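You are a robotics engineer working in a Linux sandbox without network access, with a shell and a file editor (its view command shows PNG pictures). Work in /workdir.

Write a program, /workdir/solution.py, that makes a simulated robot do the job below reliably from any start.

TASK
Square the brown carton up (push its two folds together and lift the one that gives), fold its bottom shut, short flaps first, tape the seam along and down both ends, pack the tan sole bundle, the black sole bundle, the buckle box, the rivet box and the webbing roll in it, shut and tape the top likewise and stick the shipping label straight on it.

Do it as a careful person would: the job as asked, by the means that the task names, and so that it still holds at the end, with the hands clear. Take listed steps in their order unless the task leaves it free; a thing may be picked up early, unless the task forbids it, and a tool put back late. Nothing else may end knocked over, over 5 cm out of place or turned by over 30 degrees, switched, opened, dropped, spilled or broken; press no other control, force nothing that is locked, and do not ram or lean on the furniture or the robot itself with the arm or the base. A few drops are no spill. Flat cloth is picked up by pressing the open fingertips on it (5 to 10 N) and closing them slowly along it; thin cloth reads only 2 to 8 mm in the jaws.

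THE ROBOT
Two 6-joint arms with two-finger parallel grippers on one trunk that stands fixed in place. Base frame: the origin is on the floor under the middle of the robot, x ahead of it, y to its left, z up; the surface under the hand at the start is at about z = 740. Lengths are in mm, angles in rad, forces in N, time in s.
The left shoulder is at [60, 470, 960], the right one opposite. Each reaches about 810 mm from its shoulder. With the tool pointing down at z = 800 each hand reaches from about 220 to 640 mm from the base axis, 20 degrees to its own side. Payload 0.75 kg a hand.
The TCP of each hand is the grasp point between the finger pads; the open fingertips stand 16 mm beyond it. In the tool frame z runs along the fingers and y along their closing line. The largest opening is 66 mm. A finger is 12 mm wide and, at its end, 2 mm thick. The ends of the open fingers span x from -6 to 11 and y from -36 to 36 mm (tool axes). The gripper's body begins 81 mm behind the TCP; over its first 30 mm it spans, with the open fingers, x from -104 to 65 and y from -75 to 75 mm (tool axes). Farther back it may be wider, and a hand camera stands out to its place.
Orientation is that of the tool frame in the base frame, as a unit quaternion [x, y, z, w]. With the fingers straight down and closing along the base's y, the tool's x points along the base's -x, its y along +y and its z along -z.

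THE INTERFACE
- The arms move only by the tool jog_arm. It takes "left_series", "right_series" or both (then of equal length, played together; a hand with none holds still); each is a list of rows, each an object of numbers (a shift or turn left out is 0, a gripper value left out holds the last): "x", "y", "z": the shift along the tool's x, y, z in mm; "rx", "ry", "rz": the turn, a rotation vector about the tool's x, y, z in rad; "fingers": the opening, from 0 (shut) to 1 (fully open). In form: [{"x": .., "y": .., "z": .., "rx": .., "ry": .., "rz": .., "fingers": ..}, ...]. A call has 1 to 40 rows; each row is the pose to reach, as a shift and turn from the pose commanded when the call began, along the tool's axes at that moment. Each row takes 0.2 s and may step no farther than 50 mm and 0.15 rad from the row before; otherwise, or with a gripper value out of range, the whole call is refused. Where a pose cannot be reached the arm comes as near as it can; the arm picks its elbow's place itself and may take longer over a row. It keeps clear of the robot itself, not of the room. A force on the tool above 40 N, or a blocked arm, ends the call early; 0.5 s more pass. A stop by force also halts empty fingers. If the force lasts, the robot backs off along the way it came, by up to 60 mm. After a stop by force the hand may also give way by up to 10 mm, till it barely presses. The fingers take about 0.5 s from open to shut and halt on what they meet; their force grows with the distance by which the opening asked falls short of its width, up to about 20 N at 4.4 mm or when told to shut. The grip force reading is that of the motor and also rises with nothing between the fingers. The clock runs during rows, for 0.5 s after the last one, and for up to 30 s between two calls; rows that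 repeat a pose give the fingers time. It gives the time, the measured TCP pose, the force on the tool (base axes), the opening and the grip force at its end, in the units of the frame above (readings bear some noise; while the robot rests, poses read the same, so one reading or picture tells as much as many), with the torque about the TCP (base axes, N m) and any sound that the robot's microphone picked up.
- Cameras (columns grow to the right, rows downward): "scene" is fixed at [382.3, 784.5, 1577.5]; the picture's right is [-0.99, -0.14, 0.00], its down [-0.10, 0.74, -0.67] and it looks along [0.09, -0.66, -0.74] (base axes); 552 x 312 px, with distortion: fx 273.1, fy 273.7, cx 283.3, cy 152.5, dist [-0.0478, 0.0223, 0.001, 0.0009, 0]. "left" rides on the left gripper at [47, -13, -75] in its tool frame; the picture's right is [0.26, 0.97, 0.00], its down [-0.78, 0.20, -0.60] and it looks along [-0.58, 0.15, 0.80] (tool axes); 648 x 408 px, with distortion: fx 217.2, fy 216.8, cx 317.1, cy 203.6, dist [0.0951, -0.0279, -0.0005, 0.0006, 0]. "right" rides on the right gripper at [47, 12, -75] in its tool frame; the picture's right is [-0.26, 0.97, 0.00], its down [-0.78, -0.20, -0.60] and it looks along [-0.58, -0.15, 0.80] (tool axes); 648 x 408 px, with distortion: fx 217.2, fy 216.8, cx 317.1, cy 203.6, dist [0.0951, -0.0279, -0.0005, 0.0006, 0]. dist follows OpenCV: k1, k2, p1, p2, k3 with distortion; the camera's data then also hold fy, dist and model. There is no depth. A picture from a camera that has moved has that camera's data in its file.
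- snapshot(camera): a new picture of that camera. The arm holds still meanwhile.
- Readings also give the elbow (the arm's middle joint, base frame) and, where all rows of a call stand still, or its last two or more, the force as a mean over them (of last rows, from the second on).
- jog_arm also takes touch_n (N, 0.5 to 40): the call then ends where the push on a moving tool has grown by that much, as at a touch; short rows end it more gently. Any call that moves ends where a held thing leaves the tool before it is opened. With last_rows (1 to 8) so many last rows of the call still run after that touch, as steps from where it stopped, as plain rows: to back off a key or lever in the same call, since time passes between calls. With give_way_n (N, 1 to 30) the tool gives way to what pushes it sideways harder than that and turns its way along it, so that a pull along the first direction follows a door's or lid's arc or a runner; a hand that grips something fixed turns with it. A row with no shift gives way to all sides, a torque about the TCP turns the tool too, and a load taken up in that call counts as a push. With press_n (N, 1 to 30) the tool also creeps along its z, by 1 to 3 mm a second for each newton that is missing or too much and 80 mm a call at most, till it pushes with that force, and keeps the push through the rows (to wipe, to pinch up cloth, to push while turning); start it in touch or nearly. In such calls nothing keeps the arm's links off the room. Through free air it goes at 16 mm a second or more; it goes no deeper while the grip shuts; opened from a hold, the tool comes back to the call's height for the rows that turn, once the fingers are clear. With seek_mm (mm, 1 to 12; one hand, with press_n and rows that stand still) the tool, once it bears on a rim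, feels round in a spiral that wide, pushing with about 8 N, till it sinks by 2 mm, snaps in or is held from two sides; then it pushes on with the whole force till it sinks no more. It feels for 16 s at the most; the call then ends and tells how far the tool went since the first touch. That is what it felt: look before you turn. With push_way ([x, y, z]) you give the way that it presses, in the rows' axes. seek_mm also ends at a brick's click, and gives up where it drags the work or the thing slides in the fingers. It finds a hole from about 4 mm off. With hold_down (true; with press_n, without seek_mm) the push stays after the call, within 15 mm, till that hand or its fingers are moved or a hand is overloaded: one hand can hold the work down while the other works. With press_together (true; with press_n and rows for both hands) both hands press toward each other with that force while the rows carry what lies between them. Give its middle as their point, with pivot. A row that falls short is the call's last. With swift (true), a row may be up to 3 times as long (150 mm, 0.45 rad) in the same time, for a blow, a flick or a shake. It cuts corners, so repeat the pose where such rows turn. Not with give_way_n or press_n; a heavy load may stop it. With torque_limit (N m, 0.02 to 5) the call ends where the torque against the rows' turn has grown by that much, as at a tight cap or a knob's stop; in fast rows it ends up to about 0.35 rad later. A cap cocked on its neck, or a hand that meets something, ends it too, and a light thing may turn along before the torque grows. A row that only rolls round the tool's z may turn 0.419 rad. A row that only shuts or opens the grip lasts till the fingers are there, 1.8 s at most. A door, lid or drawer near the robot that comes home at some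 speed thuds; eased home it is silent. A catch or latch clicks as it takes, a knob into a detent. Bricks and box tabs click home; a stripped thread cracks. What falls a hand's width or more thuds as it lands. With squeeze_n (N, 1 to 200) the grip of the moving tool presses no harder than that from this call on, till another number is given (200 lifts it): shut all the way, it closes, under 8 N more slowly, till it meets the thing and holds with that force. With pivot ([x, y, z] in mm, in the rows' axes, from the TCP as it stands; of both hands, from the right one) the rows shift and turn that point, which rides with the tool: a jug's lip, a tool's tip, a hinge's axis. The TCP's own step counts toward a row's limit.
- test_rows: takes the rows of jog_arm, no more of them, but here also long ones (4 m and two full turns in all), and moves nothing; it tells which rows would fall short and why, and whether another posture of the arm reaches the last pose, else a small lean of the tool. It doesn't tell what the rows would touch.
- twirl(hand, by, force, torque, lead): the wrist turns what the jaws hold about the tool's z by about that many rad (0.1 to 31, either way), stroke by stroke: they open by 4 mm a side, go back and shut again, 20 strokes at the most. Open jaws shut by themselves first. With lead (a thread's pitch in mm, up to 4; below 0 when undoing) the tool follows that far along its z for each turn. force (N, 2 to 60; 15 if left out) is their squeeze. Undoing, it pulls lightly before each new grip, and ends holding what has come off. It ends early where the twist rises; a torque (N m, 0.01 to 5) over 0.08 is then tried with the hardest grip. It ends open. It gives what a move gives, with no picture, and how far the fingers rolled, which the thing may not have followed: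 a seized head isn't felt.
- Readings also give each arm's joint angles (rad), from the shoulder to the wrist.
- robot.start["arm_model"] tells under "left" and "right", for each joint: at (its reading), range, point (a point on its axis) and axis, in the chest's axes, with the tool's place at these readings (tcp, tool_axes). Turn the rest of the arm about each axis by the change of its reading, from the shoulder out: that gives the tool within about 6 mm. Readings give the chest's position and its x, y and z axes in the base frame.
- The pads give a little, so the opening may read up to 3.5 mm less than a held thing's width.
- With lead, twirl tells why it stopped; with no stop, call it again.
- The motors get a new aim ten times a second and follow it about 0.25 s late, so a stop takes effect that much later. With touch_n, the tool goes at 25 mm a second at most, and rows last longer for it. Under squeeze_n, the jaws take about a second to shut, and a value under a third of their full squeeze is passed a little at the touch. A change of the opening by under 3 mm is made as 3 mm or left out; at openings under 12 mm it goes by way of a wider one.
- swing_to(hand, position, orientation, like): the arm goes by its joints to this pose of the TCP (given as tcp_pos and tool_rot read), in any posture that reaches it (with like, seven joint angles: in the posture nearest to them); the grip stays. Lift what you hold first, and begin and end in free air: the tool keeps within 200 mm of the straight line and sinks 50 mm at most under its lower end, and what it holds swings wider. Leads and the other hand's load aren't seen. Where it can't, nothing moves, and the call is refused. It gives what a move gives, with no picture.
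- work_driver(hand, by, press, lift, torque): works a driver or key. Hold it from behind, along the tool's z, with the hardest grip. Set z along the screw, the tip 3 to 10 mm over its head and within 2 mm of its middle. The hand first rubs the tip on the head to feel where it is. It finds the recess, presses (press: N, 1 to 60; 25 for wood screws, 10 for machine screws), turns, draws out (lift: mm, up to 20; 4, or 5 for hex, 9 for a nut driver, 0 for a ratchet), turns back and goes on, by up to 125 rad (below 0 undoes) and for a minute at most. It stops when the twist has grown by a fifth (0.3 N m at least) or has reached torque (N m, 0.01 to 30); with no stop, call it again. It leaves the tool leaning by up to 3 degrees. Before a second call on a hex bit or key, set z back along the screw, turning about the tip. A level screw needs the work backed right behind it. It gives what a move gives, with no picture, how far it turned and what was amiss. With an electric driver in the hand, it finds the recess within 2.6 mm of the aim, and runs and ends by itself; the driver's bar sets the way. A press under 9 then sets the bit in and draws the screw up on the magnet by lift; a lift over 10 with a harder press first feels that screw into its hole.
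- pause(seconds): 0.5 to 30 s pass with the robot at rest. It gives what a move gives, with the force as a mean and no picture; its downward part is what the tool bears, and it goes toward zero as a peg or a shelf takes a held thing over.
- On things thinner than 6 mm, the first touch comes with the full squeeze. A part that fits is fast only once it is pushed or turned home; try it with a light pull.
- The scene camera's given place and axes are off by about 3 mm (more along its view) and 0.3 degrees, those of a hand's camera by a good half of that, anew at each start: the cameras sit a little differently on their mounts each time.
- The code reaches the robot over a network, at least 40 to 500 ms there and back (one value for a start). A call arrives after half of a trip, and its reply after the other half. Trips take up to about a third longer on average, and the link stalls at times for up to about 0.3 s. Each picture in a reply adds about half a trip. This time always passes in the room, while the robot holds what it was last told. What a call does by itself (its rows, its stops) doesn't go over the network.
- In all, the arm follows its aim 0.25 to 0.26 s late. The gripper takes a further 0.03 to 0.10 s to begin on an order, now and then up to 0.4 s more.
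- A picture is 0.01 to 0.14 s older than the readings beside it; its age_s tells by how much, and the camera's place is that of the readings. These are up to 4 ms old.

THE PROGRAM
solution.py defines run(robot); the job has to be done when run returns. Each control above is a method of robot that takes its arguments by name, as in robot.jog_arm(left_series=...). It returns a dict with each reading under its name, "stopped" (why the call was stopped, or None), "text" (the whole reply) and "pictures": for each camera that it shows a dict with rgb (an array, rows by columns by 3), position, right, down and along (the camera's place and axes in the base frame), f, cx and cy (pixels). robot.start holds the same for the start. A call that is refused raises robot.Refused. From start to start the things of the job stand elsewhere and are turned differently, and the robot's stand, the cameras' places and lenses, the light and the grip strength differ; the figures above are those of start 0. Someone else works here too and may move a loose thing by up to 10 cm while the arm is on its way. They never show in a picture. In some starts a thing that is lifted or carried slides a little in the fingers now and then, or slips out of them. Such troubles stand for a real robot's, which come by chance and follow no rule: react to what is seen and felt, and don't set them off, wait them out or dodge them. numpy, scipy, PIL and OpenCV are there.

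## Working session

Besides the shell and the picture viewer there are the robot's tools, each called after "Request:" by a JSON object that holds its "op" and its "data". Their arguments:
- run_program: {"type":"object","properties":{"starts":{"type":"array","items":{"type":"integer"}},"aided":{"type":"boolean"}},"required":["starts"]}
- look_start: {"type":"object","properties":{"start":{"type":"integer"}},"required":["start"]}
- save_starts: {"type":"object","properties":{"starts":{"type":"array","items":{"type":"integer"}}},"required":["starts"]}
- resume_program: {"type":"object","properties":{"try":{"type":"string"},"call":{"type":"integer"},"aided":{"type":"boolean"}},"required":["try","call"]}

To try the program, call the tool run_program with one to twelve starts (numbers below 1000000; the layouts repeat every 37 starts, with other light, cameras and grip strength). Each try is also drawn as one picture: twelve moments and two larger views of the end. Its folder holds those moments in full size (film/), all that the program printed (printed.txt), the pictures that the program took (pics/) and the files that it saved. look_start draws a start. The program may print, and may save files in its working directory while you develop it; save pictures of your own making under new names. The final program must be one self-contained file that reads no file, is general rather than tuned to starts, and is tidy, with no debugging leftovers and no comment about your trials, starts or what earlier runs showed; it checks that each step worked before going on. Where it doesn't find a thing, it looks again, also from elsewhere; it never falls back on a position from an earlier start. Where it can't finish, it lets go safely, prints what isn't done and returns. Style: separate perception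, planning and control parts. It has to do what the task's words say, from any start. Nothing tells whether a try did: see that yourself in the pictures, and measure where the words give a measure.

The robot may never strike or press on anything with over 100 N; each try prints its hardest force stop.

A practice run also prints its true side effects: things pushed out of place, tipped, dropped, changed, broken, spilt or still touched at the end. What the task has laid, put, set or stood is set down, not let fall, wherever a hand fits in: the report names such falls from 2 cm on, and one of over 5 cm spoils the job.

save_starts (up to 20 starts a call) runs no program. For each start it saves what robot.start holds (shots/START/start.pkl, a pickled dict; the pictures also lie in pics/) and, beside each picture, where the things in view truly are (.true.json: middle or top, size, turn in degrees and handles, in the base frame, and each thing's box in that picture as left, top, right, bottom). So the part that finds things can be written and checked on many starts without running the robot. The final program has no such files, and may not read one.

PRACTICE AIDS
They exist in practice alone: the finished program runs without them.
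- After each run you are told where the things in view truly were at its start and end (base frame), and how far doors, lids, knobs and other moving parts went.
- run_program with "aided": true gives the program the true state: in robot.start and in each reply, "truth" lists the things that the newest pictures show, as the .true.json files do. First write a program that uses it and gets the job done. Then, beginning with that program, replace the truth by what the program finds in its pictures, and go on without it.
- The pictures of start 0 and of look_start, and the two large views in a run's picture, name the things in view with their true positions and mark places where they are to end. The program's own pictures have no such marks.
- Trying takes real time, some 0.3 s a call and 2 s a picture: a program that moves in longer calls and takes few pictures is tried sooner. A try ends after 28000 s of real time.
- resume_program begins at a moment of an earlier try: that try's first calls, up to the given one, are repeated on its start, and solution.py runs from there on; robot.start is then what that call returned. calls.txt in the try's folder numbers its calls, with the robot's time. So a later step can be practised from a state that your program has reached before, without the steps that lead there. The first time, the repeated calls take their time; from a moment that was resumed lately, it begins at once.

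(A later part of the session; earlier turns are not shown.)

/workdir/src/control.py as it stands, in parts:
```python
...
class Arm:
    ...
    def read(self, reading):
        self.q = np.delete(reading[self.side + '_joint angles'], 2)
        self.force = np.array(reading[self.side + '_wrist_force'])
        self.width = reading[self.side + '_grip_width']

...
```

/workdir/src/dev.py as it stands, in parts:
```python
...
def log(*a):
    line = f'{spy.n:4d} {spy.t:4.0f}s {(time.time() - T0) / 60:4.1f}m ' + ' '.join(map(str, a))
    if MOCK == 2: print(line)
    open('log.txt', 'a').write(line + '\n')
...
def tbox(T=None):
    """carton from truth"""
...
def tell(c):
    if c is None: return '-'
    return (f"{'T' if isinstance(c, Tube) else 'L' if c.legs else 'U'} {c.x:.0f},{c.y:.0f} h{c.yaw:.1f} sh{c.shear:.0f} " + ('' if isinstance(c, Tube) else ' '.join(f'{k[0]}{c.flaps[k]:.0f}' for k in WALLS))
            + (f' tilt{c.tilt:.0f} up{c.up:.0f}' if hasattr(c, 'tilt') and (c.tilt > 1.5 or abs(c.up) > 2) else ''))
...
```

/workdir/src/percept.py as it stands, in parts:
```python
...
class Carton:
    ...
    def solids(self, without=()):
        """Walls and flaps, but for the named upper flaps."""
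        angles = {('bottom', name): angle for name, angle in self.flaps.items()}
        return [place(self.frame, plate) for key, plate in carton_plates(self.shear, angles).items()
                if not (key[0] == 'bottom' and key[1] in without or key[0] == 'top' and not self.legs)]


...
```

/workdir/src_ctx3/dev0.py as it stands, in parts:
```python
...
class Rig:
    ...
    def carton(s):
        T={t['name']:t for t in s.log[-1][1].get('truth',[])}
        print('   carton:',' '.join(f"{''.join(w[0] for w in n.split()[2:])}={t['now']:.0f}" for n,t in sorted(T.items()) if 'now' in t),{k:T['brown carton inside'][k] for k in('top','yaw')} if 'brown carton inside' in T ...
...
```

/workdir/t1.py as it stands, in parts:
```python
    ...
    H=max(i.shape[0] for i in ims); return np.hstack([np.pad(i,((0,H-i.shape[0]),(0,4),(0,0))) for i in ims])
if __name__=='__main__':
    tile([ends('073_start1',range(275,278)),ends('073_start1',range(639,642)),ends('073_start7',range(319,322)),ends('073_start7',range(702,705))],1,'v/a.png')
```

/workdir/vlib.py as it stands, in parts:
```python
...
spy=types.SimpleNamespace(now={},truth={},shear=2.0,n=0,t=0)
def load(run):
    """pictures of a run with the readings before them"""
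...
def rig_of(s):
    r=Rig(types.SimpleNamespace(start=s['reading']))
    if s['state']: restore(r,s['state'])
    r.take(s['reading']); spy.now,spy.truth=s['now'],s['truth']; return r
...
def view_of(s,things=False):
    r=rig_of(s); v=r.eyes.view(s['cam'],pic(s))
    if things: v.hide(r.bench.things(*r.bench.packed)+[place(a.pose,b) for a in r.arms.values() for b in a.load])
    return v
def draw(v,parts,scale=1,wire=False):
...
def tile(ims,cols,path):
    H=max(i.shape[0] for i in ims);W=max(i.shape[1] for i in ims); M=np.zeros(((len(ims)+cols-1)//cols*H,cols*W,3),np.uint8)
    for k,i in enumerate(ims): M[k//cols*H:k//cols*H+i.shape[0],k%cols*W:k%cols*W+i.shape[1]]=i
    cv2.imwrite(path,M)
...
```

```bash
cd /workdir && sed -n 1,400p src/percept.py
```

```text
# ======================================================================
# Perception: box models fitted to outlines in the pictures
# ======================================================================

TABLE_Z = 740.0
TABLE_COLOUR = vec(134, 172, 139)
CELL = 5.0
GRID = np.dstack(np.meshgrid(np.arange(100, 900, CELL), np.arange(-760, 760, CELL), indexing='ij'))
WORK_AREA = (np.abs(GRID[..., 0] - 490) < 240) & (np.abs(GRID[..., 1]) < 620)
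CUBE = np.array([[x, y, z] for x in (0, 1) for y in (0, 1) for z in (0, 1)], float)
CUBE_EDGES = [(a, b) for a in range(8) for b in range(a) if np.abs(CUBE[a] - CUBE[b]).sum() == 1]


def block(T, low, high):
    """The eight corners of a box that spans from low to high in the frame T."""
    return place(T, np.asarray(low) + CUBE * (np.asarray(high) - np.asarray(low)))


def disc(T, radius):
    """Points round a circle in the xy plane of the frame T."""
    angles = np.arange(0, 360, 18)
    return place(T, radius * np.column_stack([cos(angles), sin(angles), 0 * angles]))


def edges_of(solids):
    """The edges of some boxes and discs, as pairs of indices into their joined corners."""
    firsts = np.cumsum([0] + [len(solid) for solid in solids])
    return np.array([(first + a, first + b) for first, solid in zip(firsts, solids)
                     for a, b in (CUBE_EDGES if len(solid) == 8 else zip(range(len(solid)), np.roll(range(len(solid)), 1)))])


def thinned(points, cell):
    return points[np.unique(np.round(points / cell), axis=0, return_index=True)[1]]


def ramp(value, low, high):
    return np.clip((value - low) / (high - low), 0, 1)


def finger_solids(T, width):
    """The two fingers of a gripper at the tool pose T."""
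    solids = []
    for sign in (1, -1):
        section = [(-6, 11, 0, 2, TIP), (-16, 22, 0, 24, -42), (-16, 30, 0, 28, -62), (-16, 30, 0, 28, -72)]
        solids.append(place(T, [(x, sign * (width / 2 + y), z)
                                for x0, x1, y0, y1, z in section for x in (x0, x1) for y in (y0, y1)]))
    return solids


def hand_solids(T, width):
    """Fingers, rail, both cameras and motor housing."""
    return finger_solids(T, width) + [block(T, (-25, -76, -112), (25, 76, -80)), block(T, (25, -35, -125), (66, 35, -72)),
                                      block(T, (-105, -30, -152), (-25, 30, -92)), block(T, (-32, -38, -205), (32, 38, -112))]


def limb_solids(side, q):
    upper, fore, wrist, _ = chain(side, q)
    return [block(upper, (-75, -50, -60), (45, 50, UPPER_ARM + 35)), block(fore, (-32, -48, -35), (32, 48, FOREARM + 30)),
            block(shift(*shoulder(side)), (-100, -100, -130), (100, 100, 0))]


class View:
    """A picture, its camera, and how strongly each pixel shows each colour."""

    def __init__(self, picture, balance=None):
        self.pose = frame(np.column_stack([picture[k] for k in ('right', 'down', 'along')]), picture['position'])
        self.lens = np.array([[picture['f'], 0, picture['cx']], [0, picture['fy'], picture['cy']], [0, 0, 1]])
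        self.dist = np.array(picture['dist'], float)
        self.rgb = picture['rgb'].astype(np.float32)
        self.shape = self.rgb.shape[:2]
        self.hidden = np.zeros(self.shape, np.uint8)
        self.balance = self.table_balance() if balance is None else balance
        self.rgb *= self.balance.astype(np.float32)
        soft = np.log(cv2.GaussianBlur(self.rgb, (0, 0), 0.7) + 6)
        self.r, self.b, self.light = soft[..., 0] - soft[..., 1], soft[..., 2] - soft[..., 1], soft[..., 1]
        self.maps = {}

    def table_balance(self):
        """Channel gains that give the green table top its usual colour."""
        colours = self.from_above(self.rgb)[0][WORK_AREA]
        red, green, blue = colours.T
        table = (green > 1.1 * red) & (green > 1.08 * blue) & (green < 1.5 * red) & (green > 60)
        return TABLE_COLOUR / np.median(colours[table], axis=0) if table.sum() > 200 else np.ones(3)

    def colour(self, name):
        if name not in self.maps:
            self.maps[name] = COLOURS[name](self.r, self.b, self.light).astype(np.float32)
        return self.maps[name]

    def project(self, points, pose=None):
        """Pixels of points, and which of them lie within the lens's field."""
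        local = place(inv(self.pose if pose is None else pose), points)
        x, y = (local[:, :2] / np.maximum(local[:, 2:], 1.0)).T
        radius = np.hypot(x, y)
        ahead = (local[:, 2] > 5) & (radius < 1.85)
        r2 = np.minimum(radius, 1.85) ** 2
        k1, k2, p1, p2, k3 = self.dist
        gain = 1 + r2 * (k1 + r2 * (k2 + r2 * k3))
        u = x * gain + ahead * (2 * p1 * x * y + p2 * (r2 + 2 * x * x))
        v = y * gain + ahead * (p1 * (r2 + 2 * y * y) + 2 * p2 * x * y)
        return np.column_stack([u, v]) * self.lens.diagonal()[:2] + self.lens[:2, 2], ahead

    def rays(self, pixels):
        flat = cv2.undistortPointsIter(np.array(pixels, float).reshape(-1, 1, 2), self.lens, self.dist, None, None,
                                       (cv2.TERM_CRITERIA_COUNT, 25, 0))[:, 0]
        return np.column_stack([flat, np.ones(len(flat))]) @ self.pose[:3, :3].T

    def at_height(self, pixels, z):
        rays = self.rays(pixels)
        return self.pose[:3, 3] + rays * ((z - self.pose[2, 3]) / np.minimum(rays[:, 2], -1e-3))[:, None]

    def sample(self, image, pixels, outside=0):
        """Interpolated image values at a two-dimensional array of pixels."""
        pixels = np.clip(pixels, -50, 2000).astype(np.float32)
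        return cv2.remap(image, pixels[..., 0], pixels[..., 1], cv2.INTER_LINEAR, borderValue=outside)

    def from_above(self, image, z=TABLE_Z, grid=GRID):
        """An image resampled on a level grid, and where that grid is seen."""
        pixels, ahead = self.project(np.dstack([grid, np.full(grid.shape[:2], z)]).reshape(-1, 3))
        pixels = np.where(ahead[:, None], pixels, -50).reshape(grid.shape)
        return self.sample(image, pixels), self.sample(self.hidden, pixels, 1) == 0

    def paint(self, image, solid, value):
        """Fill the outline of a convex solid."""
        pairs = CUBE_EDGES if len(solid) == 8 else [(a, b) for a in range(len(solid)) for b in range(a)]
        a, b = solid[np.array(pairs).T]
        points = (a + (b - a) * np.linspace(0, 1, 7)[:, None, None]).reshape(-1, 3)
        points = points[place(inv(self.pose), points)[:, 2] > 5]
        if len(points) > 2:
            pixels = np.clip(self.project(points)[0], -3000, 3000)
            cv2.fillConvexPoly(image, cv2.convexHull(np.round(pixels * 8).astype(np.int32)), value, shift=3)

    def hide(self, solids, margin=3):
        mask = np.zeros(self.shape, np.uint8)
        for solid in solids:
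            self.paint(mask, solid, 1)
        self.hidden |= cv2.dilate(mask, np.ones((2 * margin + 1,) * 2, np.uint8))

    def outline(self, solids, spacing=7.0):
        """Points on the joint outline of some boxes and discs, as weights of their corners, with outward normals."""
        corners, ends = np.concatenate(solids), edges_of(solids)
        pixels = np.clip(self.project(corners)[0], -200, 900)
        counts = np.clip(np.linalg.norm(pixels[ends[:, 0]] - pixels[ends[:, 1]], axis=1) / spacing + 0.6, 0, 40).astype(int)
        pairs = np.repeat(ends, counts, axis=0)
        if not len(pairs):
            return pairs, np.zeros(0), np.zeros((0, 2))
        share = np.concatenate([(np.arange(n) + 0.5) / n for n in counts if n])
        (here, ahead), (on, _) = (self.project(along_edges(corners, pairs, share + d)) for d in (0, 0.002))
        normal = (on - here)[:, ::-1] * [1, -1]
        normal /= np.linalg.norm(normal, axis=1, keepdims=True) + 1e-9
        covered = np.zeros(self.shape, np.uint8)
        for solid in solids:
            self.paint(covered, solid, 255)
        sides = self.sample(covered, here[:, None] + normal[:, None] * vec(-2, 2)[:, None]).astype(float)
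        normal *= np.sign(sides[:, 0] - sides[:, 1])[:, None]
        keep = (ahead & (np.abs(sides[:, 0] - sides[:, 1]) > 200)
                & (self.sample(self.hidden, here[:, None], 1)[:, 0] == 0))
        outermost = keep.copy()
        for k in np.flatnonzero(keep):
            gap = (here[keep] - here[k])
            outward = gap @ normal[k]
            beside = np.abs(gap @ (normal[k, ::-1] * [1, -1])) < spacing
            outermost[k] = not np.any(beside & (outward > 0.05) & (outward < 4) & (normal[keep] @ normal[k] > 0.99)
                                      & np.any(pairs[keep] != pairs[k], axis=1))
        return pairs[outermost], share[outermost], normal[outermost]

    def find_steps(self, colour, pixels, normal, reach):
        """Where the colour ends along each normal, and whether that step is clear."""
        side = max(3, min(int(reach) // 2, 8))
        steps = np.arange(-reach - side, reach + side + 1)
        line = pixels[:, None] + normal[:, None] * steps[:, None]
        seen = self.sample(self.hidden, line, 1) == 0
        level = np.cumsum(np.pad((self.sample(self.colour(colour), line) - 0.5) * seen, ((0, 0), (1, 0))), axis=1)
        cut = np.arange(side, len(steps) - side + 1)
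        contrast = (2 * level[:, cut] - level[:, cut - side] - level[:, cut + side]) / side
        best = (contrast - 0.25 * ((steps[cut] - 0.5) / reach) ** 2).argmax(axis=1)
        rough = pixels + normal * (steps[cut][best] - 0.5)[:, None]
        strip = self.sample(self.rgb, rough[:, None] + normal[:, None] * np.arange(-3, 3.1, 0.5)[:, None])
        inner, outer = strip[:, :2].mean(axis=1), strip[:, -2:].mean(axis=1)
        step = inner - outer
        mix = np.einsum('nkc,nc->nk', strip[:, 2:-2] - outer[:, None], step) / ((step ** 2).sum(axis=1)[:, None] + 1)
        fine = np.clip((np.clip(mix, -0.2, 1.2) - 0.5).sum(axis=1) * 0.5, -1.5, 1.5)
        return rough + normal * fine[:, None], contrast[np.arange(len(best)), best] > 0.6


COLOURS = {
    'card': lambda r, b, light: ramp(r - b, 0.16, 0.3) * ramp(r, -0.06, 0.03) * ramp(r, 0.55, 0.42),
    'board': lambda r, b, light: 1 - ramp(np.minimum(-r, -b), 0.04, 0.13),
    'table': lambda r, b, light: ramp(np.minimum(-r, -b), 0.04, 0.13),
    'red': lambda r, b, light: ramp(r, 0.26, 0.4) * ramp(r + b, 0.0, 0.15),
    'orange': lambda r, b, light: ramp(b, -0.42, -0.58) * ramp(r, 0.12, 0.22),
    'green': lambda r, b, light: ramp(r, -0.34, -0.44) * ramp(b, -0.1, -0.2),
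    'yellow': lambda r, b, light: ramp(b, -0.4, -0.55) * ramp(r, 0.26, 0.18) * ramp(r, -0.25, -0.15),
    'blue': lambda r, b, light: ramp(b, 0.14, 0.28),
    'white': lambda r, b, light: ramp(light, 4.95, 5.25) * ramp(np.abs(r) + np.abs(b), 0.22, 0.14),
}


def along_edges(corners, pairs, share):
    return corners[pairs[:, 0]] + (corners[pairs[:, 1]] - corners[pairs[:, 0]]) * share[:, None]


def fit(views, model, guess, spread, reaches, cameras=None):
    """Adjust parameters until the model's outlines lie on the colour steps in the views.

    `model(p)` lists (colour, boxes); `cameras(p)`, if given, lists the views' poses.  The parameters are
    expected within `spread` of zero.  Returns them and, for each view and part, how many outline points were looked at and how many agree."""
    p = np.array(guess, float)
    for reach in reaches:
        parts, marks = model(p), []
        for v, view in enumerate(views):
            view.pose = cameras(p)[v] if cameras else view.pose
            for k, (colour, solids) in enumerate(parts):
                pairs, share, normal = view.outline(solids)
                if len(pairs):
                    pixels = view.project(along_edges(np.concatenate(solids), pairs, share))[0]
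                    found, clear = view.find_steps(colour, pixels, normal, reach)
                    marks.append((v, k, len(pairs), pairs[clear], share[clear], normal[clear], found[clear]))

        def misses(p):
            corners = [np.concatenate(solids) for _, solids in model(p)]
            poses = cameras(p) if cameras else [None] * len(views)
            return [((views[v].project(along_edges(corners[k], pairs, share), poses[v])[0] - found) * normal).sum(axis=1)
                    for v, k, _, pairs, share, normal, found in marks] + [np.zeros(0)]

        for _ in range(2):
            miss = np.concatenate(misses(p))
            slopes = np.column_stack([(np.concatenate(misses(p + d)) - miss) * 100 for d in np.diag(spread) / 100])
            move, scale = np.zeros(len(p)), max(0.7, reach / 6)
            for _ in range(8):
                weight = 0.2 / (1 + ((miss + slopes @ move) / scale) ** 2) ** 2 / scale ** 2
                move = -np.linalg.solve(slopes.T @ (slopes * weight[:, None]) + np.eye(len(p)),
                                        slopes.T @ (weight * miss) + p / spread)
            p = p + move * spread
    tally = np.zeros((len(views), len(parts), 2))
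    for (v, k, count, *_), miss in zip(marks, misses(p)):
        tally[v, k] = count, (np.abs(miss) < 2).sum()
    for v, view in enumerate(views):
        view.pose = cameras(p)[v] if cameras else view.pose
    return p, tally


# The carton's frame: origin under the middle of its front wall's outside; x from the bottom to the top
# opening, y along that wall towards the fold it shares with the left wall, z into the tube.
CARD, LENGTH, WIDTH, HEIGHT, FLAP = 3.5, 220.0, 160.0, 101.0, 80.0
WALLS = ('front', 'left', 'back', 'right')


def wall_frames(shear):
    """For each wall a frame on the middle of its inner face (y along it, z into the tube) and its span."""
    side = vec(0, -WIDTH * cos(shear), WIDTH * sin(shear))
    return {'front': (shift(z=CARD), LENGTH),
            'left': (shift(*(side / 2 + vec(0, LENGTH / 2, CARD))) @ rx(180 - shear), WIDTH),
            'back': (shift(*(side + vec(0, 0, CARD))) @ rx(180), LENGTH),
            'right': (shift(*(side / 2 + vec(0, -LENGTH / 2, CARD))) @ rx(-shear), WIDTH)}


def carton_plates(shear, flaps=None):
    """Walls and flaps by name; shear is 90 for a square tube, a flap's angle is 90 when it is shut."""
    plates = {}
    for name, (T, span) in wall_frames(shear).items():
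        half = HEIGHT / 2 - (CARD if span == WIDTH else 0)
        plates[name] = block(T, (-half, -span / 2, -CARD), (half, span / 2, 0))
        for end in ('bottom', 'top'):
            hinge = crease(shear, end, name) @ ry((flaps or {}).get((end, name), 0.0))
            plates[end, name] = block(hinge, (-CARD / 2, 2 - span / 2, 0), (CARD / 2, span / 2 - 2, FLAP))
    return plates


def crease(shear, end, name):
    """A frame on the middle of a flap's crease: x towards the inside of the carton, z along the upright flap."""
    T, span = wall_frames(shear)[name]
    sign = -1 if end == 'bottom' else 1
    half = HEIGHT / 2 - (CARD if span == WIDTH else 0)
    return T @ shift(sign * half, 0, -CARD / 2) @ frame(np.column_stack([(0, 0, 1), (0, -sign, 0), (sign, 0, 0)]), 0)


def level(x, y, yaw, z=TABLE_Z):
    return shift(x, y, z) @ rz(yaw)


def evidence(views, colour, z=TABLE_Z, grid=GRID):
    """On a level grid: towards 1 where the views show the colour, towards -1 where not, 0 where unseen."""
    votes, count = np.zeros(grid.shape[:2]), np.zeros(grid.shape[:2])
    for view in views:
        value, seen = view.from_above(view.colour(colour), z, grid)
        votes += (2 * value - 1) * seen
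        count += seen
    return (votes / (count + 0.3)).astype(np.float32)


def within(middle, size, grid=GRID):
    """The grid cells inside a rectangle."""
    local = (grid - middle[:2]) @ rz(middle[2])[:2, :2]
    return np.all(np.abs(local) < np.asarray(size) / 2, axis=-1)


def best_rectangle(votes, size, allowed=True, rim=20.0, yaws=range(-90, 90, 4), grid=GRID):
    """The place (x, y, yaw) where a rectangle is best filled and its rim is not, and a score up to 1."""
    cell = grid[1, 0, 0] - grid[0, 0, 0]
    half = np.array(size) / 2
    span = np.ceil((np.linalg.norm(half) + rim) / cell)
    x, y = np.mgrid[-span:span + 1, -span:span + 1] * cell
    best = (-1.0, None)
    for yaw in yaws:
        beyond = np.maximum(np.abs(x * cos(yaw) + y * sin(yaw)) - half[0], np.abs(y * cos(yaw) - x * sin(yaw)) - half[1])
        inside, outside = beyond < 0, (beyond >= 0) & (beyond < rim)
        kernel = (inside / inside.sum() - outside / outside.sum()).astype(np.float32) / 2
        score = np.where(allowed, cv2.filter2D(votes, -1, kernel, borderType=cv2.BORDER_CONSTANT), -1)
        at = np.unravel_index(score.argmax(), score.shape)
        best = max(best, (float(score[at]), np.r_[grid[at], yaw]), key=lambda found: found[0])
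    return best[1], best[0]


FLAT = carton_plates(2.0)
FLAT_SIZE = (HEIGHT + 2 * FLAP, LENGTH + WIDTH)
BOARD_SIZES = {'right': (300.0, 240.0), 'left': (340.0, 280.0)}


def board_solid(side, T):
    half = np.array(BOARD_SIZES[side]) / 2
    return block(T, (*-half, 0), (*half, 9))


def slot_depth(views, T):
    """How dark the slots between the upper flaps are, if the flat carton's middle has this pose."""
    depths = []
    for sign in (1, -1):
        x, y = np.meshgrid(sign * np.arange(62, 120, 4.0), np.arange(16, 45, 1.0), indexing='ij')
        grid = place(T, np.dstack([x, y, 0 * x]))[..., :2]
        for view in views:
            light, seen = view.from_above(view.light, TABLE_Z + 12, grid)
            if seen.all():
                profile = light.mean(axis=0)
                depths.append(np.median(profile) - profile[8:-8].min())
    return np.mean(depths) if depths else 0.0


def right_way_round(views, T):
    """The pose of the flat carton's middle, turned so that the bottom flaps are towards its -x."""
    return max((T, T @ rz(180)), key=lambda way: slot_depth(views, way))


def search_flat(views):
    """The rough pose of the flat carton's middle."""
    middle, score = best_rectangle(evidence(views, 'card', TABLE_Z + 10), FLAT_SIZE, WORK_AREA)
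    if score < 0.45:
        raise Trouble('the flat carton is not to be seen')
    return right_way_round(views, level(*middle))


def search_table(views):
    """Rough poses of the flat carton, the boards to either side of it and the table's near edge."""
    flat, table = search_flat(views), evidence(views, 'table')
    table[within(np.r_[flat[:2, 3], heading(flat)], np.add(FLAT_SIZE, 16))] = 1
    found = {side: level(*best_rectangle(-table, size, WORK_AREA & (SIDE[side] * (GRID[..., 1] - flat[1, 3]) > 150))[0])
             for side, size in BOARD_SIZES.items()}
    rise = np.convolve(table[:, np.abs(GRID[0, :, 1]) < 550].mean(axis=1), vec(1, 1, 1, -1, -1, -1), 'same')
    return {**found, 'flat': flat, 'edge': level(GRID[5 + rise[5:60].argmax(), 0, 0], 0, 0)}


GOODS = {'tan sole bundle': (142, 54, 38), 'black sole bundle': (129, 49, 38), 'buckle box': (75, 48, 36),
         'rivet box': (60, 42, 32), 'webbing roll': (54, 54, 25)}
BOARD_Z, GUN_Z, LABEL_Z = 749.0, 778.0, 824.0
LABEL_SIZE = (114.0, 76.0)
BELONGS = {'left': ['gun', 'label'], 'right': list(GOODS)}

# What marks each thing out: colour, middle, size on the table and height.  A sole's band lies towards its heel.
MARKS = {'buckle box': ('green', (0, 0), (75, 48), 36), 'rivet box': ('yellow', (0, 0), (60, 42), 32),
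         'webbing roll': ('blue', (0, 0), (54, 54), 25), 'tan sole bundle': ('red', (-17, 0), (22, 47), 38),
         'black sole bundle': ('white', (-15, 0), (22, 43), 38)}


def boxes_of(name, T):
    """Boxes round one of the goods, the label or the gun.

    The frame of the first two lies under their middle, x along their length.  The gun's lies in the middle of its
    roller, x towards its nose, y towards the roll, z along the axles."""
    if name == 'gun':
        return [block(T, (-160, 27, -29), (-54, 95, 29)), block(T, (-141, 8, -29), (-73, 114, 29)),
                block(T, (-54, -14, -29), (12, 45, 29)), block(T, (-296, 21, -17), (-160, 45, 17))]
    length, width, height = (*LABEL_SIZE, 0.1) if name == 'label' else GOODS[name]
    return [block(T, (-length / 2, -width / 2, 0), (length / 2, width / 2, height))]


def looks_of(name, T):
    """The coloured parts of a thing."""
    if name in BOARD_SIZES:
        return [('board', [board_solid(name, T)])]
    if name == 'flat':
        return [('board', [place(T @ shift(y=WIDTH / 2), plate) for plate in FLAT.values()])]
    if name == 'edge':
        return [('table', [block(T, (0, -500, -0.1), (12, 500, 0))])]
    if name == 'gun':
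        return [('red', [disc(T @ shift(-107, 60, 25), 35.7)]), ('red', [block(T, (-293, 23, -16.5), (-166, 43, 16.5))])]
    if name == 'label':
        return [('white', boxes_of(name, T))]
    colour, middle, (length, width), height = MARKS[name]
```

```bash
cd /workdir && sed -n 400,726p src/percept.py; cat mock.py | head -150
```

```text
    colour, middle, (length, width), height = MARKS[name]
    if length == width:
        return [(colour, [disc(T @ shift(z=z), width / 2) for z in (2, height)])]
    return [(colour, [block(T @ shift(*middle), (-length / 2, -width / 2, 1), (length / 2, width / 2, height))])]


def moved_by(T, change):
    """A pose shifted and turned on the table."""
    return shift(*change[:2]) @ T @ rz(change[2])


def patch(middle, half, cell):
    return np.dstack(np.meshgrid(*[np.arange(m - half, m + half, cell) for m in middle[:2]], indexing='ij'))


def end_contrast(views, name, T):
    """How much of an edge the pictures show round both ends of a sole."""
    length, width, height = GOODS[name]
    angles = np.arange(-60, 61, 15)
    way = np.column_stack([cos(angles), sin(angles), 0 * angles])
    way = np.concatenate([way, -way])
    rim = way * (0.4 * width) + np.sign(way[:, :1]) * vec(length / 2 - 0.4 * width, 0, 0) + vec(0, 0, height)
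    found = []
    for view in views:
        pixels = view.project(place(T, rim[:, None] + way[:, None] * np.arange(-6, 7, 2.0)[:, None]).reshape(-1, 3))[0]
        pixels = pixels.reshape(len(rim), -1, 2)
        strips = np.dstack([view.sample(image, pixels) for image in (view.light, 4 * view.r, 2 * view.b)])
        steps = np.linalg.norm(strips[:, 2:] - strips[:, :-2], axis=2).max(axis=1)
        found += list(np.minimum(steps, 0.3)[~view.sample(view.hidden, pixels, 1).any(axis=1)])
    return np.mean(found) if found else 0.0


def search_goods(views, names, middle, taken):
    """Rough poses of those of the named goods that show within reach of a place, leaving out the `taken` boxes."""
    grid, found = patch(middle, 290, 2.5), {}
    free = np.ones(grid.shape[:2], bool)
    for box in taken:
        free &= ~within(np.r_[box[:, :2].mean(axis=0), 0], np.ptp(box[:, :2], axis=0), grid)
    for name, (colour, offset, size, height) in MARKS.items():
        if name in names:
            votes = evidence(views, colour, BOARD_Z + height, grid)
            if name.endswith('box'):
                sticker = np.minimum(evidence(views, 'white', BOARD_Z + height, grid), cv2.dilate(votes, np.ones((17, 17))))
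                votes = np.maximum(votes, sticker)
            spot, score = best_rectangle(votes, size, free, 10, range(-90, 90, 6) if size[0] != size[1] else (0,), grid)
            if score > 0.3:
                ways = [level(*spot, BOARD_Z) @ rz(turn) @ shift(*np.negative(offset)) for turn in (0, 180)]
                found[name] = max(ways, key=lambda T: end_contrast(views, name, T)) if any(offset) else ways[0]
                free &= ~within(spot, np.add(size, 24), grid)
    return found


def search_gun(views, middle):
    """The gun's rough pose, from its round hub and its long handle, or None."""
    grid = patch(middle, 330, 4.0)
    hub, score = best_rectangle(evidence(views, 'red', GUN_Z + 25, grid), (62, 62), True, 14, (0, 30, 60), grid)
    votes = evidence(views, 'red', GUN_Z + 14, grid)

    def handle(yaw):
        T = level(*hub[:2], yaw, GUN_Z) @ shift(107, -60)
        return votes[within(np.r_[place(T, (-230, 33, 0))[:2], yaw], (120, 20), grid)].mean(), T

    filled, T = max((handle(yaw) for yaw in range(-180, 180, 3)), key=lambda found: found[0])
    return T if min(score, filled) > 0.2 else None


def search_label(views, board):
    """The label's rough pose on its feeder, x pointing away from the robot, or None."""
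    middle = np.r_[board[:2, 3], heading(board)]
    grid = patch(middle, 220, 4.0)
    votes = cv2.morphologyEx(evidence(views, 'white', LABEL_Z, grid), cv2.MORPH_CLOSE, np.ones((7, 7)))
    spot, score = best_rectangle(votes, LABEL_SIZE, within(middle, BOARD_SIZES['left'], grid), 12, range(-90, 90, 3), grid)
    return level(*spot, LABEL_Z) if score > 0.3 else None


def refine(views, name, T, reaches=(10, 6, 3, 3)):
    """The pose of one of the goods, the gun or the label near a guess, or None if it is not there."""
    change, tally = fit(views, lambda change: looks_of(name, moved_by(T, change)), np.zeros(3), vec(8, 8, 6), reaches)
    looked, agreed = tally.sum(axis=(0, 1))
    return moved_by(T, change) if agreed >= max(6, 0.3 * looked) else None


def search_things(views, names, bench, middle):
    """The poses of those of the named things that show within reach of a place."""
    found = search_goods(views, names, middle, bench.things(*names) + [np.concatenate(bench.carton.solids())] * bool(bench.packed))
    if 'gun' in names:
        found['gun'] = search_gun(views, middle)
    if 'label' in names:
        found['label'] = search_label(views, bench.boards['left'])
    found = {name: refine(views, name, T) for name, T in found.items() if T is not None}
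    return {name: T for name, T in found.items() if T is not None}


class Eyes:
    """Makes views out of pictures, allowing for the errors of the arms and the cameras.

    Each camera's errors begin with its mount's shift and turn; a hand's go on with its arm's joints and stand."""

    HAND_SPREAD = vec(1.6, 1.6, 1.6, 0.2, 0.2, 0.2, 0.8, 0.45, 0.4, 2.5, 1.4, 3.5, 4.0, 4.0, 2.5, 0.25, 0.25)
    SPREADS = {'left': HAND_SPREAD, 'right': HAND_SPREAD, 'scene': vec(3.0, 3.0, 5.0, 0.35, 0.35, 0.35)}
    JOINTS, ROLL, STAND = slice(6, 12), 11, slice(12, 17)

    def __init__(self, arms):
        self.arms = arms
        self.errors = {camera: 0 * spread for camera, spread in self.SPREADS.items()}
        self.balances = {}

    def view(self, camera, picture):
        view = View(picture, self.balances.get(camera))
        view.camera, view.mount = camera, view.pose
        if camera in SIDE:
            arm = self.arms[camera]
            hand = forward(camera, arm.q, stand(camera))
            view.hide(finger_solids(hand, arm.width))
            view.joints, view.mount = arm.q.copy(), inv(hand) @ view.pose
        view.pose = self.true_pose(view, self.errors[camera])
        for side, arm in self.arms.items():
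            if side != camera:
                view.hide(hand_solids(arm.pose, arm.width) + limb_solids(side, arm.q + arm.offset))
        return view

    def true_pose(self, view, error):
        mount = view.mount @ nudge(np.r_[error[:3], np.radians(error[3:6])])
        if view.camera not in SIDE:
            return mount
        return forward(view.camera, view.joints + np.radians(error[self.JOINTS]), stand(view.camera, error[self.STAND])) @ mount

    def find_rolls(self, views):
        """Find the roll error of each wrist that makes all views agree best about where the table shows."""
        def votes(view):
            view.pose = self.true_pose(view, self.errors[view.camera])
            return evidence([view], 'table')[WORK_AREA]

        fixed = 2 * sum(votes(view) for view in views if view.camera == 'scene')
        for side in SIDE:
            def agreement(roll):
                self.errors[side][self.ROLL] = roll
                own = [votes(view) for view in views if view.camera == side]
                return np.sum((fixed + sum(own)) ** 2 - sum(v ** 2 for v in own))
            agreement(max(np.arange(-12, 12.1, 1.5), key=agreement))

    def calibrate(self, views, things, reaches):
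        """Fit the errors together with the poses of some things; returns those poses."""
        ends = np.cumsum([len(spread) for spread in self.SPREADS.values()])

        def errors(p):
            return dict(zip(self.SPREADS, np.split(p, ends)))

        def poses(p):
            return {name: moved_by(T, change) for (name, T), change in zip(things.items(), p[ends[-1]:].reshape(-1, 3))}

        p, tally = fit(views, lambda p: [part for name, T in poses(p).items() for part in looks_of(name, T)],
                       np.r_[np.concatenate(list(self.errors.values())), np.zeros(3 * len(things))],
                       np.r_[np.concatenate(list(self.SPREADS.values())), [20, 20, 6] * len(things)], reaches,
                       lambda p: [self.true_pose(view, errors(p)[view.camera]) for view in views])
        for side in SIDE:
            looked, agreed = tally[[view.camera == side for view in views]].sum(axis=(0, 1))
            if agreed < max(120, 0.35 * looked):
                raise Trouble(f'the {side} camera does not agree with the other ones')
        self.errors = errors(p)
        for camera in self.errors:
            self.balances[camera] = np.median([view.balance for view in views if view.camera == camera], axis=0)
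        return poses(p)


def tube_middle(shear):
    return vec(0, -WIDTH / 2 * cos(shear), CARD + WIDTH / 2 * sin(shear))


class Carton:
    """The carton standing on the table, on its open lower flaps or on its shut ones.

    The yaw is the heading of its long walls towards the left end; `flaps` are the angles of the upper flaps."""

    def __init__(self, x, y, yaw, shear=90.0, legs=True, flaps=None):
        self.x, self.y, self.yaw, self.shear, self.legs = x, y, yaw, shear, legs
        self.flaps = {**dict.fromkeys(WALLS, 0.0), **(flaps or {})}
        self.rim = level(x, y, yaw, TABLE_Z + HEIGHT + (FLAP if legs else CARD / 2))
        self.frame = self.rim @ shift(z=-HEIGHT / 2) @ rz(-90) @ ry(90) @ shift(*-tube_middle(shear))

    @property
    def middle(self):
        return place(self.frame, tube_middle(self.shear))

    def near(self, other, distance, turn):
        return np.linalg.norm((self.middle - other.middle)[:2]) < distance and abs(wrap(self.yaw - other.yaw)) < turn

    def changed(self, flaps=None, **others):
        now = {name: getattr(self, name) for name in ('x', 'y', 'yaw', 'shear', 'legs')}
        return type(self)(**{**now, **others}, flaps={**self.flaps, **(flaps or {})})

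    def placed(self, x, y, yaw):
        """The same carton with its middle at another place."""
        swung = self.changed(x=0, y=0, yaw=yaw)
        return swung.changed(x=x - swung.middle[0], y=y - swung.middle[1])

    def crease(self, name):
        return self.frame @ crease(self.shear, 'bottom', name)

    def solids(self, without=()):
        """Walls and flaps, but for the named upper flaps."""
        angles = {('bottom', name): angle for name, angle in self.flaps.items()}
        return [place(self.frame, plate) for key, plate in carton_plates(self.shear, angles).items()
                if not (key[0] == 'bottom' and key[1] in without or key[0] == 'top' and not self.legs)]


class Tube(Carton):
    """The carton lying on its front wall, flat or opened; x, y and yaw are those of that wall."""

    def __init__(self, *place_and_shape, **named):
        super().__init__(*place_and_shape, **named)
        self.frame = level(self.x, self.y, self.yaw)


def silhouette(view, solids):
    mask = np.zeros(view.shape, np.uint8)
    for solid in solids:
        view.paint(mask, solid, 1)
    return (mask > 0) & (view.hidden == 0)


def search_carton(views, carton):
    """The carton moved to where its corners and edges best keep within the card colour of all views."""
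    corners = np.concatenate(carton.changed(x=0, y=0, yaw=0).solids())
    points = thinned(np.concatenate([along_edges(corners, pairs, np.full(len(pairs), share))
                                     for pairs in [edges_of(np.split(corners, len(corners) // 8))] for share in (0, 0.5, 1)]), 25.0)
    points += (points.mean(axis=0) - points) * 0.04
    shifts = patch((0, 0), 144, 12.0).reshape(-1, 2)

    def best(turn):
        spots = place(level(carton.x, carton.y, carton.yaw + turn, 0), points) + np.pad(shifts, ((0, 0), (0, 1)))[:, None]
        score = -np.linalg.norm(shifts, axis=1) / 2000 - abs(turn) / 1500
        for view in views:
            pixels, ahead = view.project(spots.reshape(-1, 3))
            pixels = np.where(ahead[:, None], pixels, -50).reshape(len(shifts), -1, 2)
            score += np.where(view.sample(view.hidden, pixels, 1) > 0, 0.7, view.sample(view.colour('card'), pixels)).mean(axis=1)
        return score.max(), turn, *shifts[score.argmax()]

    _, turn, dx, dy = max(best(turn) for turn in range(-88, 89, 8))
    return carton.changed(x=carton.x + dx, y=carton.y + dy, yaw=carton.yaw + turn)


def card_area(views, solids):
    """The area within the outlines of some solids that shows card, less the area that does not, in square mm."""
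    middle = np.mean(solids, axis=(0, 1))
    return sum((2 * view.colour('card')[silhouette(view, solids)] - 1).sum()
               * (np.linalg.norm(view.pose[:3, 3] - middle) / view.lens[0, 0]) ** 2 for view in views)


def search_shape(views, carton):
    """The lying tube's shear, or the standing carton's flap angles, that fill the card colour best."""
    if isinstance(carton, Tube):
        return max((carton.changed(shear=shear) for shear in (carton.shear, 2, *range(10, 131, 10))),
                   key=lambda tube: card_area(views, tube.solids()) - 40 * abs(tube.shear - carton.shear))
    for name, expected in carton.flaps.items():
        carton = max((carton.changed({name: angle}) for angle in (expected, *range(-60, 91, 10))),
                     key=lambda bent: card_area(views, bent.solids()) - 40 * abs(bent.flaps[name] - expected))
    return carton


def fit_carton(views, carton, reaches):
    """The carton fitted to the views from a near guess, and the share of its outline that agrees."""
    def shaped(p):
        return carton.changed({name: carton.flaps[name] + change for name, change in zip(WALLS, p[4:])},
                              x=carton.x + p[0], y=carton.y + p[1], yaw=carton.yaw + p[2], shear=carton.shear + p[3])

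    spread = vec(15, 15, 8, 0.1 if carton.shear < 5 else 6, *[0.1 if isinstance(carton, Tube) else 6] * 4)
    p, tally = fit(views, lambda p: [('card', shaped(p).solids())], np.zeros(8), spread, reaches)
    looked, agreed = tally.sum(axis=(0, 1))
    return shaped(p), agreed / (looked + 10)


def find_carton(views, expected):
    """Where and how the carton stands, and how well that agrees with the views."""
    carton = search_shape(views, fit_carton(views, search_carton(views, expected), (16, 10, 6))[0])
    return fit_carton(views, carton, (10, 6, 4, 3))


def card_share(view, carton):
    """The share of the carton's visible outline area that shows card; 1 if too little of it is in view."""
    shown = view.colour('card')[silhouette(view, carton.solids())]
    return shown.mean() if len(shown) > 1500 else 1.0


def tape_contrasts(views, carton):
    """Up the right end, along the seam and down the left end: how much more orange the middle is than the sides."""
    end = LENGTH / 2 + CARD
    stations = ([(shift(-end, 0, -down) @ ry(-90)) for down in (30, 12)] + [shift(along) for along in range(-100, 101, 20)]
                + [(shift(end, 0, -down) @ ry(90)) for down in (12, 30)])
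    across = np.array([[(x, sign * y, 0) for x in (-4, 0, 4) for y in ys for sign in (1, -1)] for ys in ((8, 14), (36, 44))])
    found = np.full(len(stations), np.nan)
    for k, station in enumerate(stations):
        T = carton.rim @ station
        for view in views:
            pixels = view.project(place(T, across.reshape(-1, 3)))[0].reshape(2, -1, 2)
            if unit(view.pose[:3, 3] - T[:3, 3]) @ T[:3, 2] > 0.25 and not view.sample(view.hidden, pixels, 1).any():
                middle, sides = np.median(view.sample(view.r - view.b, pixels), axis=1)
                found[k] = np.fmax(found[k], middle - sides)
    return found


class Bench:
    """Where the things on the table are.

    `places` has the poses of the loose things that lie about, `packed` those of the packed goods in the rim's frame."""

    def __init__(self, found):
        self.edge, self.boards = found['edge'], {side: found[side] for side in SIDE}
        self.places = {name: found[name] for name in BELONGS['left'] + BELONGS['right'] if name in found}
        self.packed, self.feeder = {}, found.get('label')
        self.carton = self.last_seen = Tube(*place(found['flat'], (0, WIDTH / 2, 0))[:2], heading(found['flat']), 2.0)
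        self.views = self.seen_at = None

    def things(self, *without):
        """Boxes round the goods, the gun, the label and its feeder, but for the named ones."""
        poses = {**self.places, **{name: self.carton.rim @ T for name, T in self.packed.items()}}
        found = [box for name, T in poses.items() if name not in without for box in boxes_of(name, T)]
        feeder = self.places.get('label', self.feeder)
        return found if feeder is None else found + [block(feeder, (-34, -61, -76), (88, 61, -3))]

    def obstacles(self, *without):
        """Boxes round everything but the named things and flaps."""
        middle = (self.boards['left'][1, 3] + self.boards['right'][1, 3]) / 2
        found = [block(self.edge, (0, -800, -100), (800, 800, 0)), block(np.eye(4), (-400, -800, 0), (184, 800, 838)),
                 block(self.edge @ shift(488, middle - 10) @ ry(36), (0, -225, 0), (60, 225, 335))]
        found += [board_solid(side, T) for side, T in self.boards.items()]
        return found + self.things(*without) + ([] if 'carton' in without else self.carton.solids(without))
"""python3 mock.py [-v] starts...: plan the whole job with believed = true state"""
import sys,pickle,os,time,numpy as np
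sys.path.insert(0,'/workdir'); import truthutil
def one(start,verbose):
    os.chdir('/workdir'); ns={}
    exec(compile(open('/workdir/solution.py').read(),'/workdir/solution.py','exec'),ns); ns['MOCK']=2 if verbose else 1
    N=type('N',(),{'__getattr__':lambda s,k:ns[k]})()
    class M:
        class Refused(Exception): pass
        def __init__(s):
            s.start=pickle.load(open(f'/workdir/shots/{start}/start.pkl','rb')); s.T=truthutil.things(start)
            s.start['truth']=list(s.T.values()); s.w={'left':66,'right':66}; s.t=0
        def adopt(s,g): pass
        def rep(s):
            r=dict(s.start); r['pictures']={}; r['text']='t:'; r['t']=s.t; r['truth']=[]
            for h,a in ns['g'].arms.items():
                r[h+'_joint angles']=list(np.insert(a.q_goal,2,0)); r[h+'_grip_width']=s.w[h]
            return r
        def jog_arm(s,**k):
            s.t+=0.8+0.2*max(len(k.get(h+'_series',[])) for h in s.w)
            for h in s.w:
                prev=np.eye(4)
                for r in k.get(h+'_series',[]):
                    T=N.nudge(np.array([r[a] for a in ('x','y','z','rx','ry','rz')])); d=N.as_six(N.inv(prev)@T); prev=T
                    if np.linalg.norm(d[:3])>50 or np.linalg.norm(d[3:])>.15: print('ROW TOO LONG',d)
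                    if 'fingers' in r: s.w[h]=r['fingers']*66 or (40 if ns['spy'].tag=='pick_up' else 2.5)
            return s.rep()
        def pause(s,seconds): s.t+=seconds; return s.rep()
    m=M(); L=pickle.load(open('/workdir/layouts.pkl','rb'))[start%37]
    def survey(rig,again):
        rig.move(N.leaning('left',*N.SURVEY[0]),N.leaning('right',*N.SURVEY[0]))
        rig.bench=N.Bench(L)
        for side,board in rig.bench.boards.items():
            for way in N.FROM_ABOVE[:2]: N.look_from(rig,side,N.place(board,(0,0,50)),*way)
    ns['STEPS'][0]=('survey',survey); ns['Rig'].look=lambda s,c:None
    ns['carton_views']=lambda *a:[]; ns['find_carton']=lambda v,e:(e,1.0)
    ns['refine']=lambda v,n,T,*a: None if n=='label' and a and 'label' in ns['g'].bench.places else T
    if 'tape_contrasts' in ns: ns['tape_contrasts']=lambda v,c:np.full(15,1.0*(c.flaps['front']>85))
    if '-w' in sys.argv: ns['explain']()
    ex=ns['expect']; ns['expect']=lambda c,w: None if 'missed' in w else ex(c,w)
    src=open('/workdir/solution.py').read(); a=src.index('def open_tube'); b=src.index('\ndef ',a)
    exec(src[a:b].replace('if shear > 15 or','if True or'),ns)
    os.makedirs(f'/tmp/m{start}',exist_ok=True); os.chdir(f'/tmp/m{start}'); open('log.txt','w'); t=time.time(); print(f'[{start}]',end=' ',flush=True); ns['run'](m)
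    print(f'     calls {ns["spy"].n} sim {m.t:.0f}s cpu {time.time()-t:.0f}s',flush=True)
for a in sys.argv[1:]:
    if a[0]!='-': one(int(a),'-v' in sys.argv)
```

```bash
cd /workdir && cat lg2.sh; cat vlib.py; cat ed.py; ls runs | tail -5; W=200 ./lg2.sh 073_start1 40 100
```

```text
#!/bin/bash
# lg2.sh RUN from to [grep -v pattern]
awk -v a=$2 -v b=$3 '$1>=a && $1<=b' runs/$1/log.txt | sed 's/  */ /g' | cut -d' ' -f2,5- | grep -v "${4:-zzzz}" | cut -c1-${W:-210}
import pickle,numpy as np,cv2,sys,glob,types
for f in ('kin','percept','plan','control','job','dev'): exec(compile(open(f'/workdir/src/{f}.py').read(),f'/workdir/src/{f}.py','exec'))
spy=types.SimpleNamespace(now={},truth={},shear=2.0,n=0,t=0)
def load(run):
    """pictures of a run with the readings before them"""
    lg=pickle.load(open(f'/workdir/runs/{run}/log.pkl','rb')); out=[]; last=None; truth={}
    for e in lg:
        r=e['reply']; now={t['name']:t for t in r.get('truth',[])}; truth=dict(truth,**now)
        if 'left_joint angles' in r: last=r
        for c,p in r['cams'].items():
            out.append(dict(n=e['n'],cam=c,meta=p,file=f'/workdir/runs/{run}/p{e["n"]:03d}_{c}.png',reading=last,truth=truth,now=now,state=e.get('state'),tag=e.get('tag')))
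    return out
def rig_of(s):
    r=Rig(types.SimpleNamespace(start=s['reading']))
    if s['state']: restore(r,s['state'])
    r.take(s['reading']); spy.now,spy.truth=s['now'],s['truth']; return r
def pic(s): return dict(s['meta'],rgb=cv2.imread(s['file'])[:,:,::-1])
def view_of(s,things=False):
    r=rig_of(s); v=r.eyes.view(s['cam'],pic(s))
    if things: v.hide(r.bench.things(*r.bench.packed)+[place(a.pose,b) for a in r.arms.values() for b in a.load])
    return v
def draw(v,parts,scale=1,wire=False):
    im=np.clip(v.rgb,0,255).astype(np.uint8)[:,:,::-1].copy(); im[v.hidden>0]=im[v.hidden>0]//2+np.uint8([40,0,0])
    im=cv2.resize(im,None,fx=scale,fy=scale,interpolation=cv2.INTER_CUBIC)
    for c,solids in parts:
        if wire:
            pairs=edges_of(solids); share=np.tile(np.linspace(0,1,25),len(pairs)); pairs=np.repeat(pairs,25,0)
        else: pairs,share,normal=v.outline(solids)
        if not len(pairs): continue
        px,ok=v.project(along_edges(np.concatenate(solids),pairs,share))
        for u in px[ok]: cv2.circle(im,tuple(np.round((u+.5)*scale-.5).astype(int).tolist()),0 if wire else 1,(255,0,255),-1)
    return im
def tile(ims,cols,path):
    H=max(i.shape[0] for i in ims);W=max(i.shape[1] for i in ims); M=np.zeros(((len(ims)+cols-1)//cols*H,cols*W,3),np.uint8)
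    for k,i in enumerate(ims): M[k//cols*H:k//cols*H+i.shape[0],k%cols*W:k%cols*W+i.shape[1]]=i
    cv2.imwrite(path,M)
def grey(a): return cv2.cvtColor(np.clip(128+127*a,0,255).astype(np.uint8),cv2.COLOR_GRAY2BGR)
def face(v,F,x0,x1,y0,y1,px=3,step=20):
    """picture rectified on the xy plane of frame F (x right, y up)"""
    Y,X=np.meshgrid(np.arange(y1,y0,-1/px),np.arange(x0,x1,1/px),indexing='ij')
    p,ok=v.project(place(F,np.dstack([X,Y,0*X]).reshape(-1,3))); p=np.where(ok[:,None],p,-50).reshape(*X.shape,2)
    im=np.clip(v.sample(v.rgb,p),0,255).astype(np.uint8)[:,:,::-1].copy()
    for y in range(int(np.ceil(y0/step)*step),int(y1),step):
        r=int((y1-y)*px); cv2.putText(im,str(y),(0,r+4),0,.35,(0,255,255),1)
        for x in range(int(np.ceil(x0/step)*step),int(x1),step): cv2.circle(im,(int((x-x0)*px),r),1,(0,255,255),-1)
    for x in range(int(np.ceil(x0/step)*step),int(x1),step): cv2.putText(im,str(x),(int((x-x0)*px)-10,10),0,.35,(0,255,255),1)
    return im
K,P,L,C,J,D=(f'/workdir/src/{n}.py' for n in ('kin','percept','plan','control','job','dev'))
def sub(path, old, new, count=1):
    s=open(path).read(); assert s.count(old)>=1, (path, old[:60]); open(path,'w').write(s.replace(old,new,count))
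def cut(path, start, end, new):
    s=open(path).read(); a=s.index(start); b=s.index(end,a) if end else len(s); open(path,'w').write(s[:a]+new+s[b:])
072_start31
072_start6
073_start1
073_start3
073_start7
42 share left 0.99 
42 share right 1.00 
42 share scene 1.00 T 440,100 h0.0 sh2 
63 held T 449,-23 h-0.2 sh135 l tip[400 222 840] lag[ 1 0 -1] F[ 3 -1 -1] w66 r tip[432 9 877] lag[0 2 0] F[-2 -4 12] w66
69 done T 453,-22 h-0.8 sh56 
74 SEEN T 454,-21 h-1.0 sh57 (0.77) TRUE T 453,-22 h-0.8 sh56 
74 > stand_carton L 380,-45 h90.0 sh80 f0 l0 b0 r0
74 chose right
79 share right 0.87 
79 share scene 1.00 T 461,-19 h-3.1 sh53 
82 grip r tip[359 -62 886] lag[-1 1 0] F[-2 -3 3] w0
82 TROUBLE the right hand has missed the flap ['square_up', 'stand_carton', 'pinch']
82 > recover
83 grip r tip[359 -61 885] lag[-1 1 -1] F[-1 1 -2] w16
85 grip l tip[ 330 379 1051] lag[ 0 -1 1] F[2 0 0] w66
86 done T 518,-21 h-20.8 sh56 
93 SEEN T 518,-20 h-20.6 sh56 (0.92) TRUE T 518,-21 h-20.8 sh56 
93 > stand_carton L 380,-45 h90.0 sh80 f0 l0 b0 r0
93 chose right
98 share right 0.93 
98 share scene 1.00 T 518,-21 h-20.9 sh56 
```

```bash
cd /workdir && cat > t2.py <<'E'
from vlib import *
import sys
def pics(run,ns,path='v/a.png',cols=3,scale=1):
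    S=[s for s in load(run) if s['n'] in ns]; ims=[]
    for s in S:
        v=view_of(s); r=rig_of(s)
        im=draw(v,[('card',r.bench.carton.solids())],scale); cv2.putText(im,f"{s['n']} {s['cam']}",(5,15),0,.5,(0,255,255),1); ims.append(im)
    tile(ims,cols,path)
if __name__=='__main__':
    pics(sys.argv[1],[int(a) for a in sys.argv[2:]],cols=2)
E
python3 t2.py 073_start1 78 79 97 98; python3 - <<'E'
import pickle,numpy as np
exec(open('/workdir/vlib.py').read())
lg=pickle.load(open('/workdir/runs/073_start1/log.pkl','rb'))
for e in lg:
    if 73<=e['n']<=100 and e['name']!='snapshot':
        r=e['reply']; a=e['state']['arms']['right']; spy.now={t['name']:t for t in r.get('truth',[])}
        print(e['n'],e['name'],np.round(r['right_tcp_pos']),np.round(r['right_wrist_force']),r['right_grip_width'],tell(tbox()))
E
grep -n "" runs/073_start1/calls.txt | sed -n 74,84p | cut -c1-200
```

```text
75 jog_arm [ 375. -313.  956.] [ 3.  0. -2.] 66.1 T 453,-22 h-0.7 sh56 
76 jog_arm [ 349. -140.  998.] [ 2.  4. -1.] 40.0 T 453,-22 h-0.7 sh56 
77 jog_arm [ 311. -106.  898.] [-0. -2.  3.] 39.7 T 459,-18 h-2.4 sh54 
80 jog_arm [346. -71. 892.] [-3. -3.  4.] 39.7 T 518,-21 h-20.9 sh49 
81 jog_arm [348. -71. 891.] [-2. -3.  4.] 0.0 T 518,-21 h-21.1 sh49 
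82 jog_arm [348. -70. 891.] [-2. -3.  3.] 0.0 T 518,-21 h-21.1 sh49 
83 jog_arm [348. -70. 891.] [-1.  1. -2.] 15.9 T 519,-21 h-21.2 sh49 
84 jog_arm [ 314. -106.  895.] [ 1.  1. -4.] 15.9 T 518,-21 h-20.8 sh56 
85 jog_arm [ 314. -107.  895.] [ 2.  1. -3.] 15.9 T 518,-21 h-20.8 sh56 
86 jog_arm [ 314. -107.  895.] [ 2.  1. -3.] 15.9 T 518,-21 h-20.8 sh56 
87 jog_arm [ 314. -107.  895.] [ 1.  2. -4.] 15.9 T 518,-21 h-20.8 sh56 
88 jog_arm [ 314. -107.  996.] [ 0. -1. -3.] 15.9 T 518,-21 h-20.8 sh56 
89 jog_arm [ 355. -315.  928.] [-4.  1.  0.] 65.8 T 518,-21 h-20.8 sh56 
90 jog_arm [ 384. -315.  952.] [-4.  0.  0.] 65.8 T 518,-21 h-20.8 sh56 
94 jog_arm [ 385. -315.  953.] [-2.  2. -0.] 65.8 T 518,-21 h-20.9 sh56 
95 jog_arm [352. -44. 901.] [-1. -3.  1.] 39.7 T 518,-21 h-20.8 sh56 
96 jog_arm [352. -44. 898.] [1. 1. 1.] 39.7 T 518,-21 h-20.8 sh56 
99 jog_arm [402. -31. 893.] [-0. -4.  3.] 39.7 T 518,-21 h-20.9 sh56 
100 jog_arm [402. -30. 893.] [-2. -3.  3.] 2.6 T 517,-23 h-19.7 sh59 
74:74 123.9 s snapshot
75:75 127.8 s jog_arm
76:76 136.6 s jog_arm
77:77 138.3 s jog_arm
78:78 138.5 s snapshot
79:79 138.8 s snapshot
80:80 140.4 s jog_arm
81:81 141.7 s jog_arm
82:82 142.8 s jog_arm
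83:83 144.5 s jog_arm
84:84 145.8 s jog_arm
```

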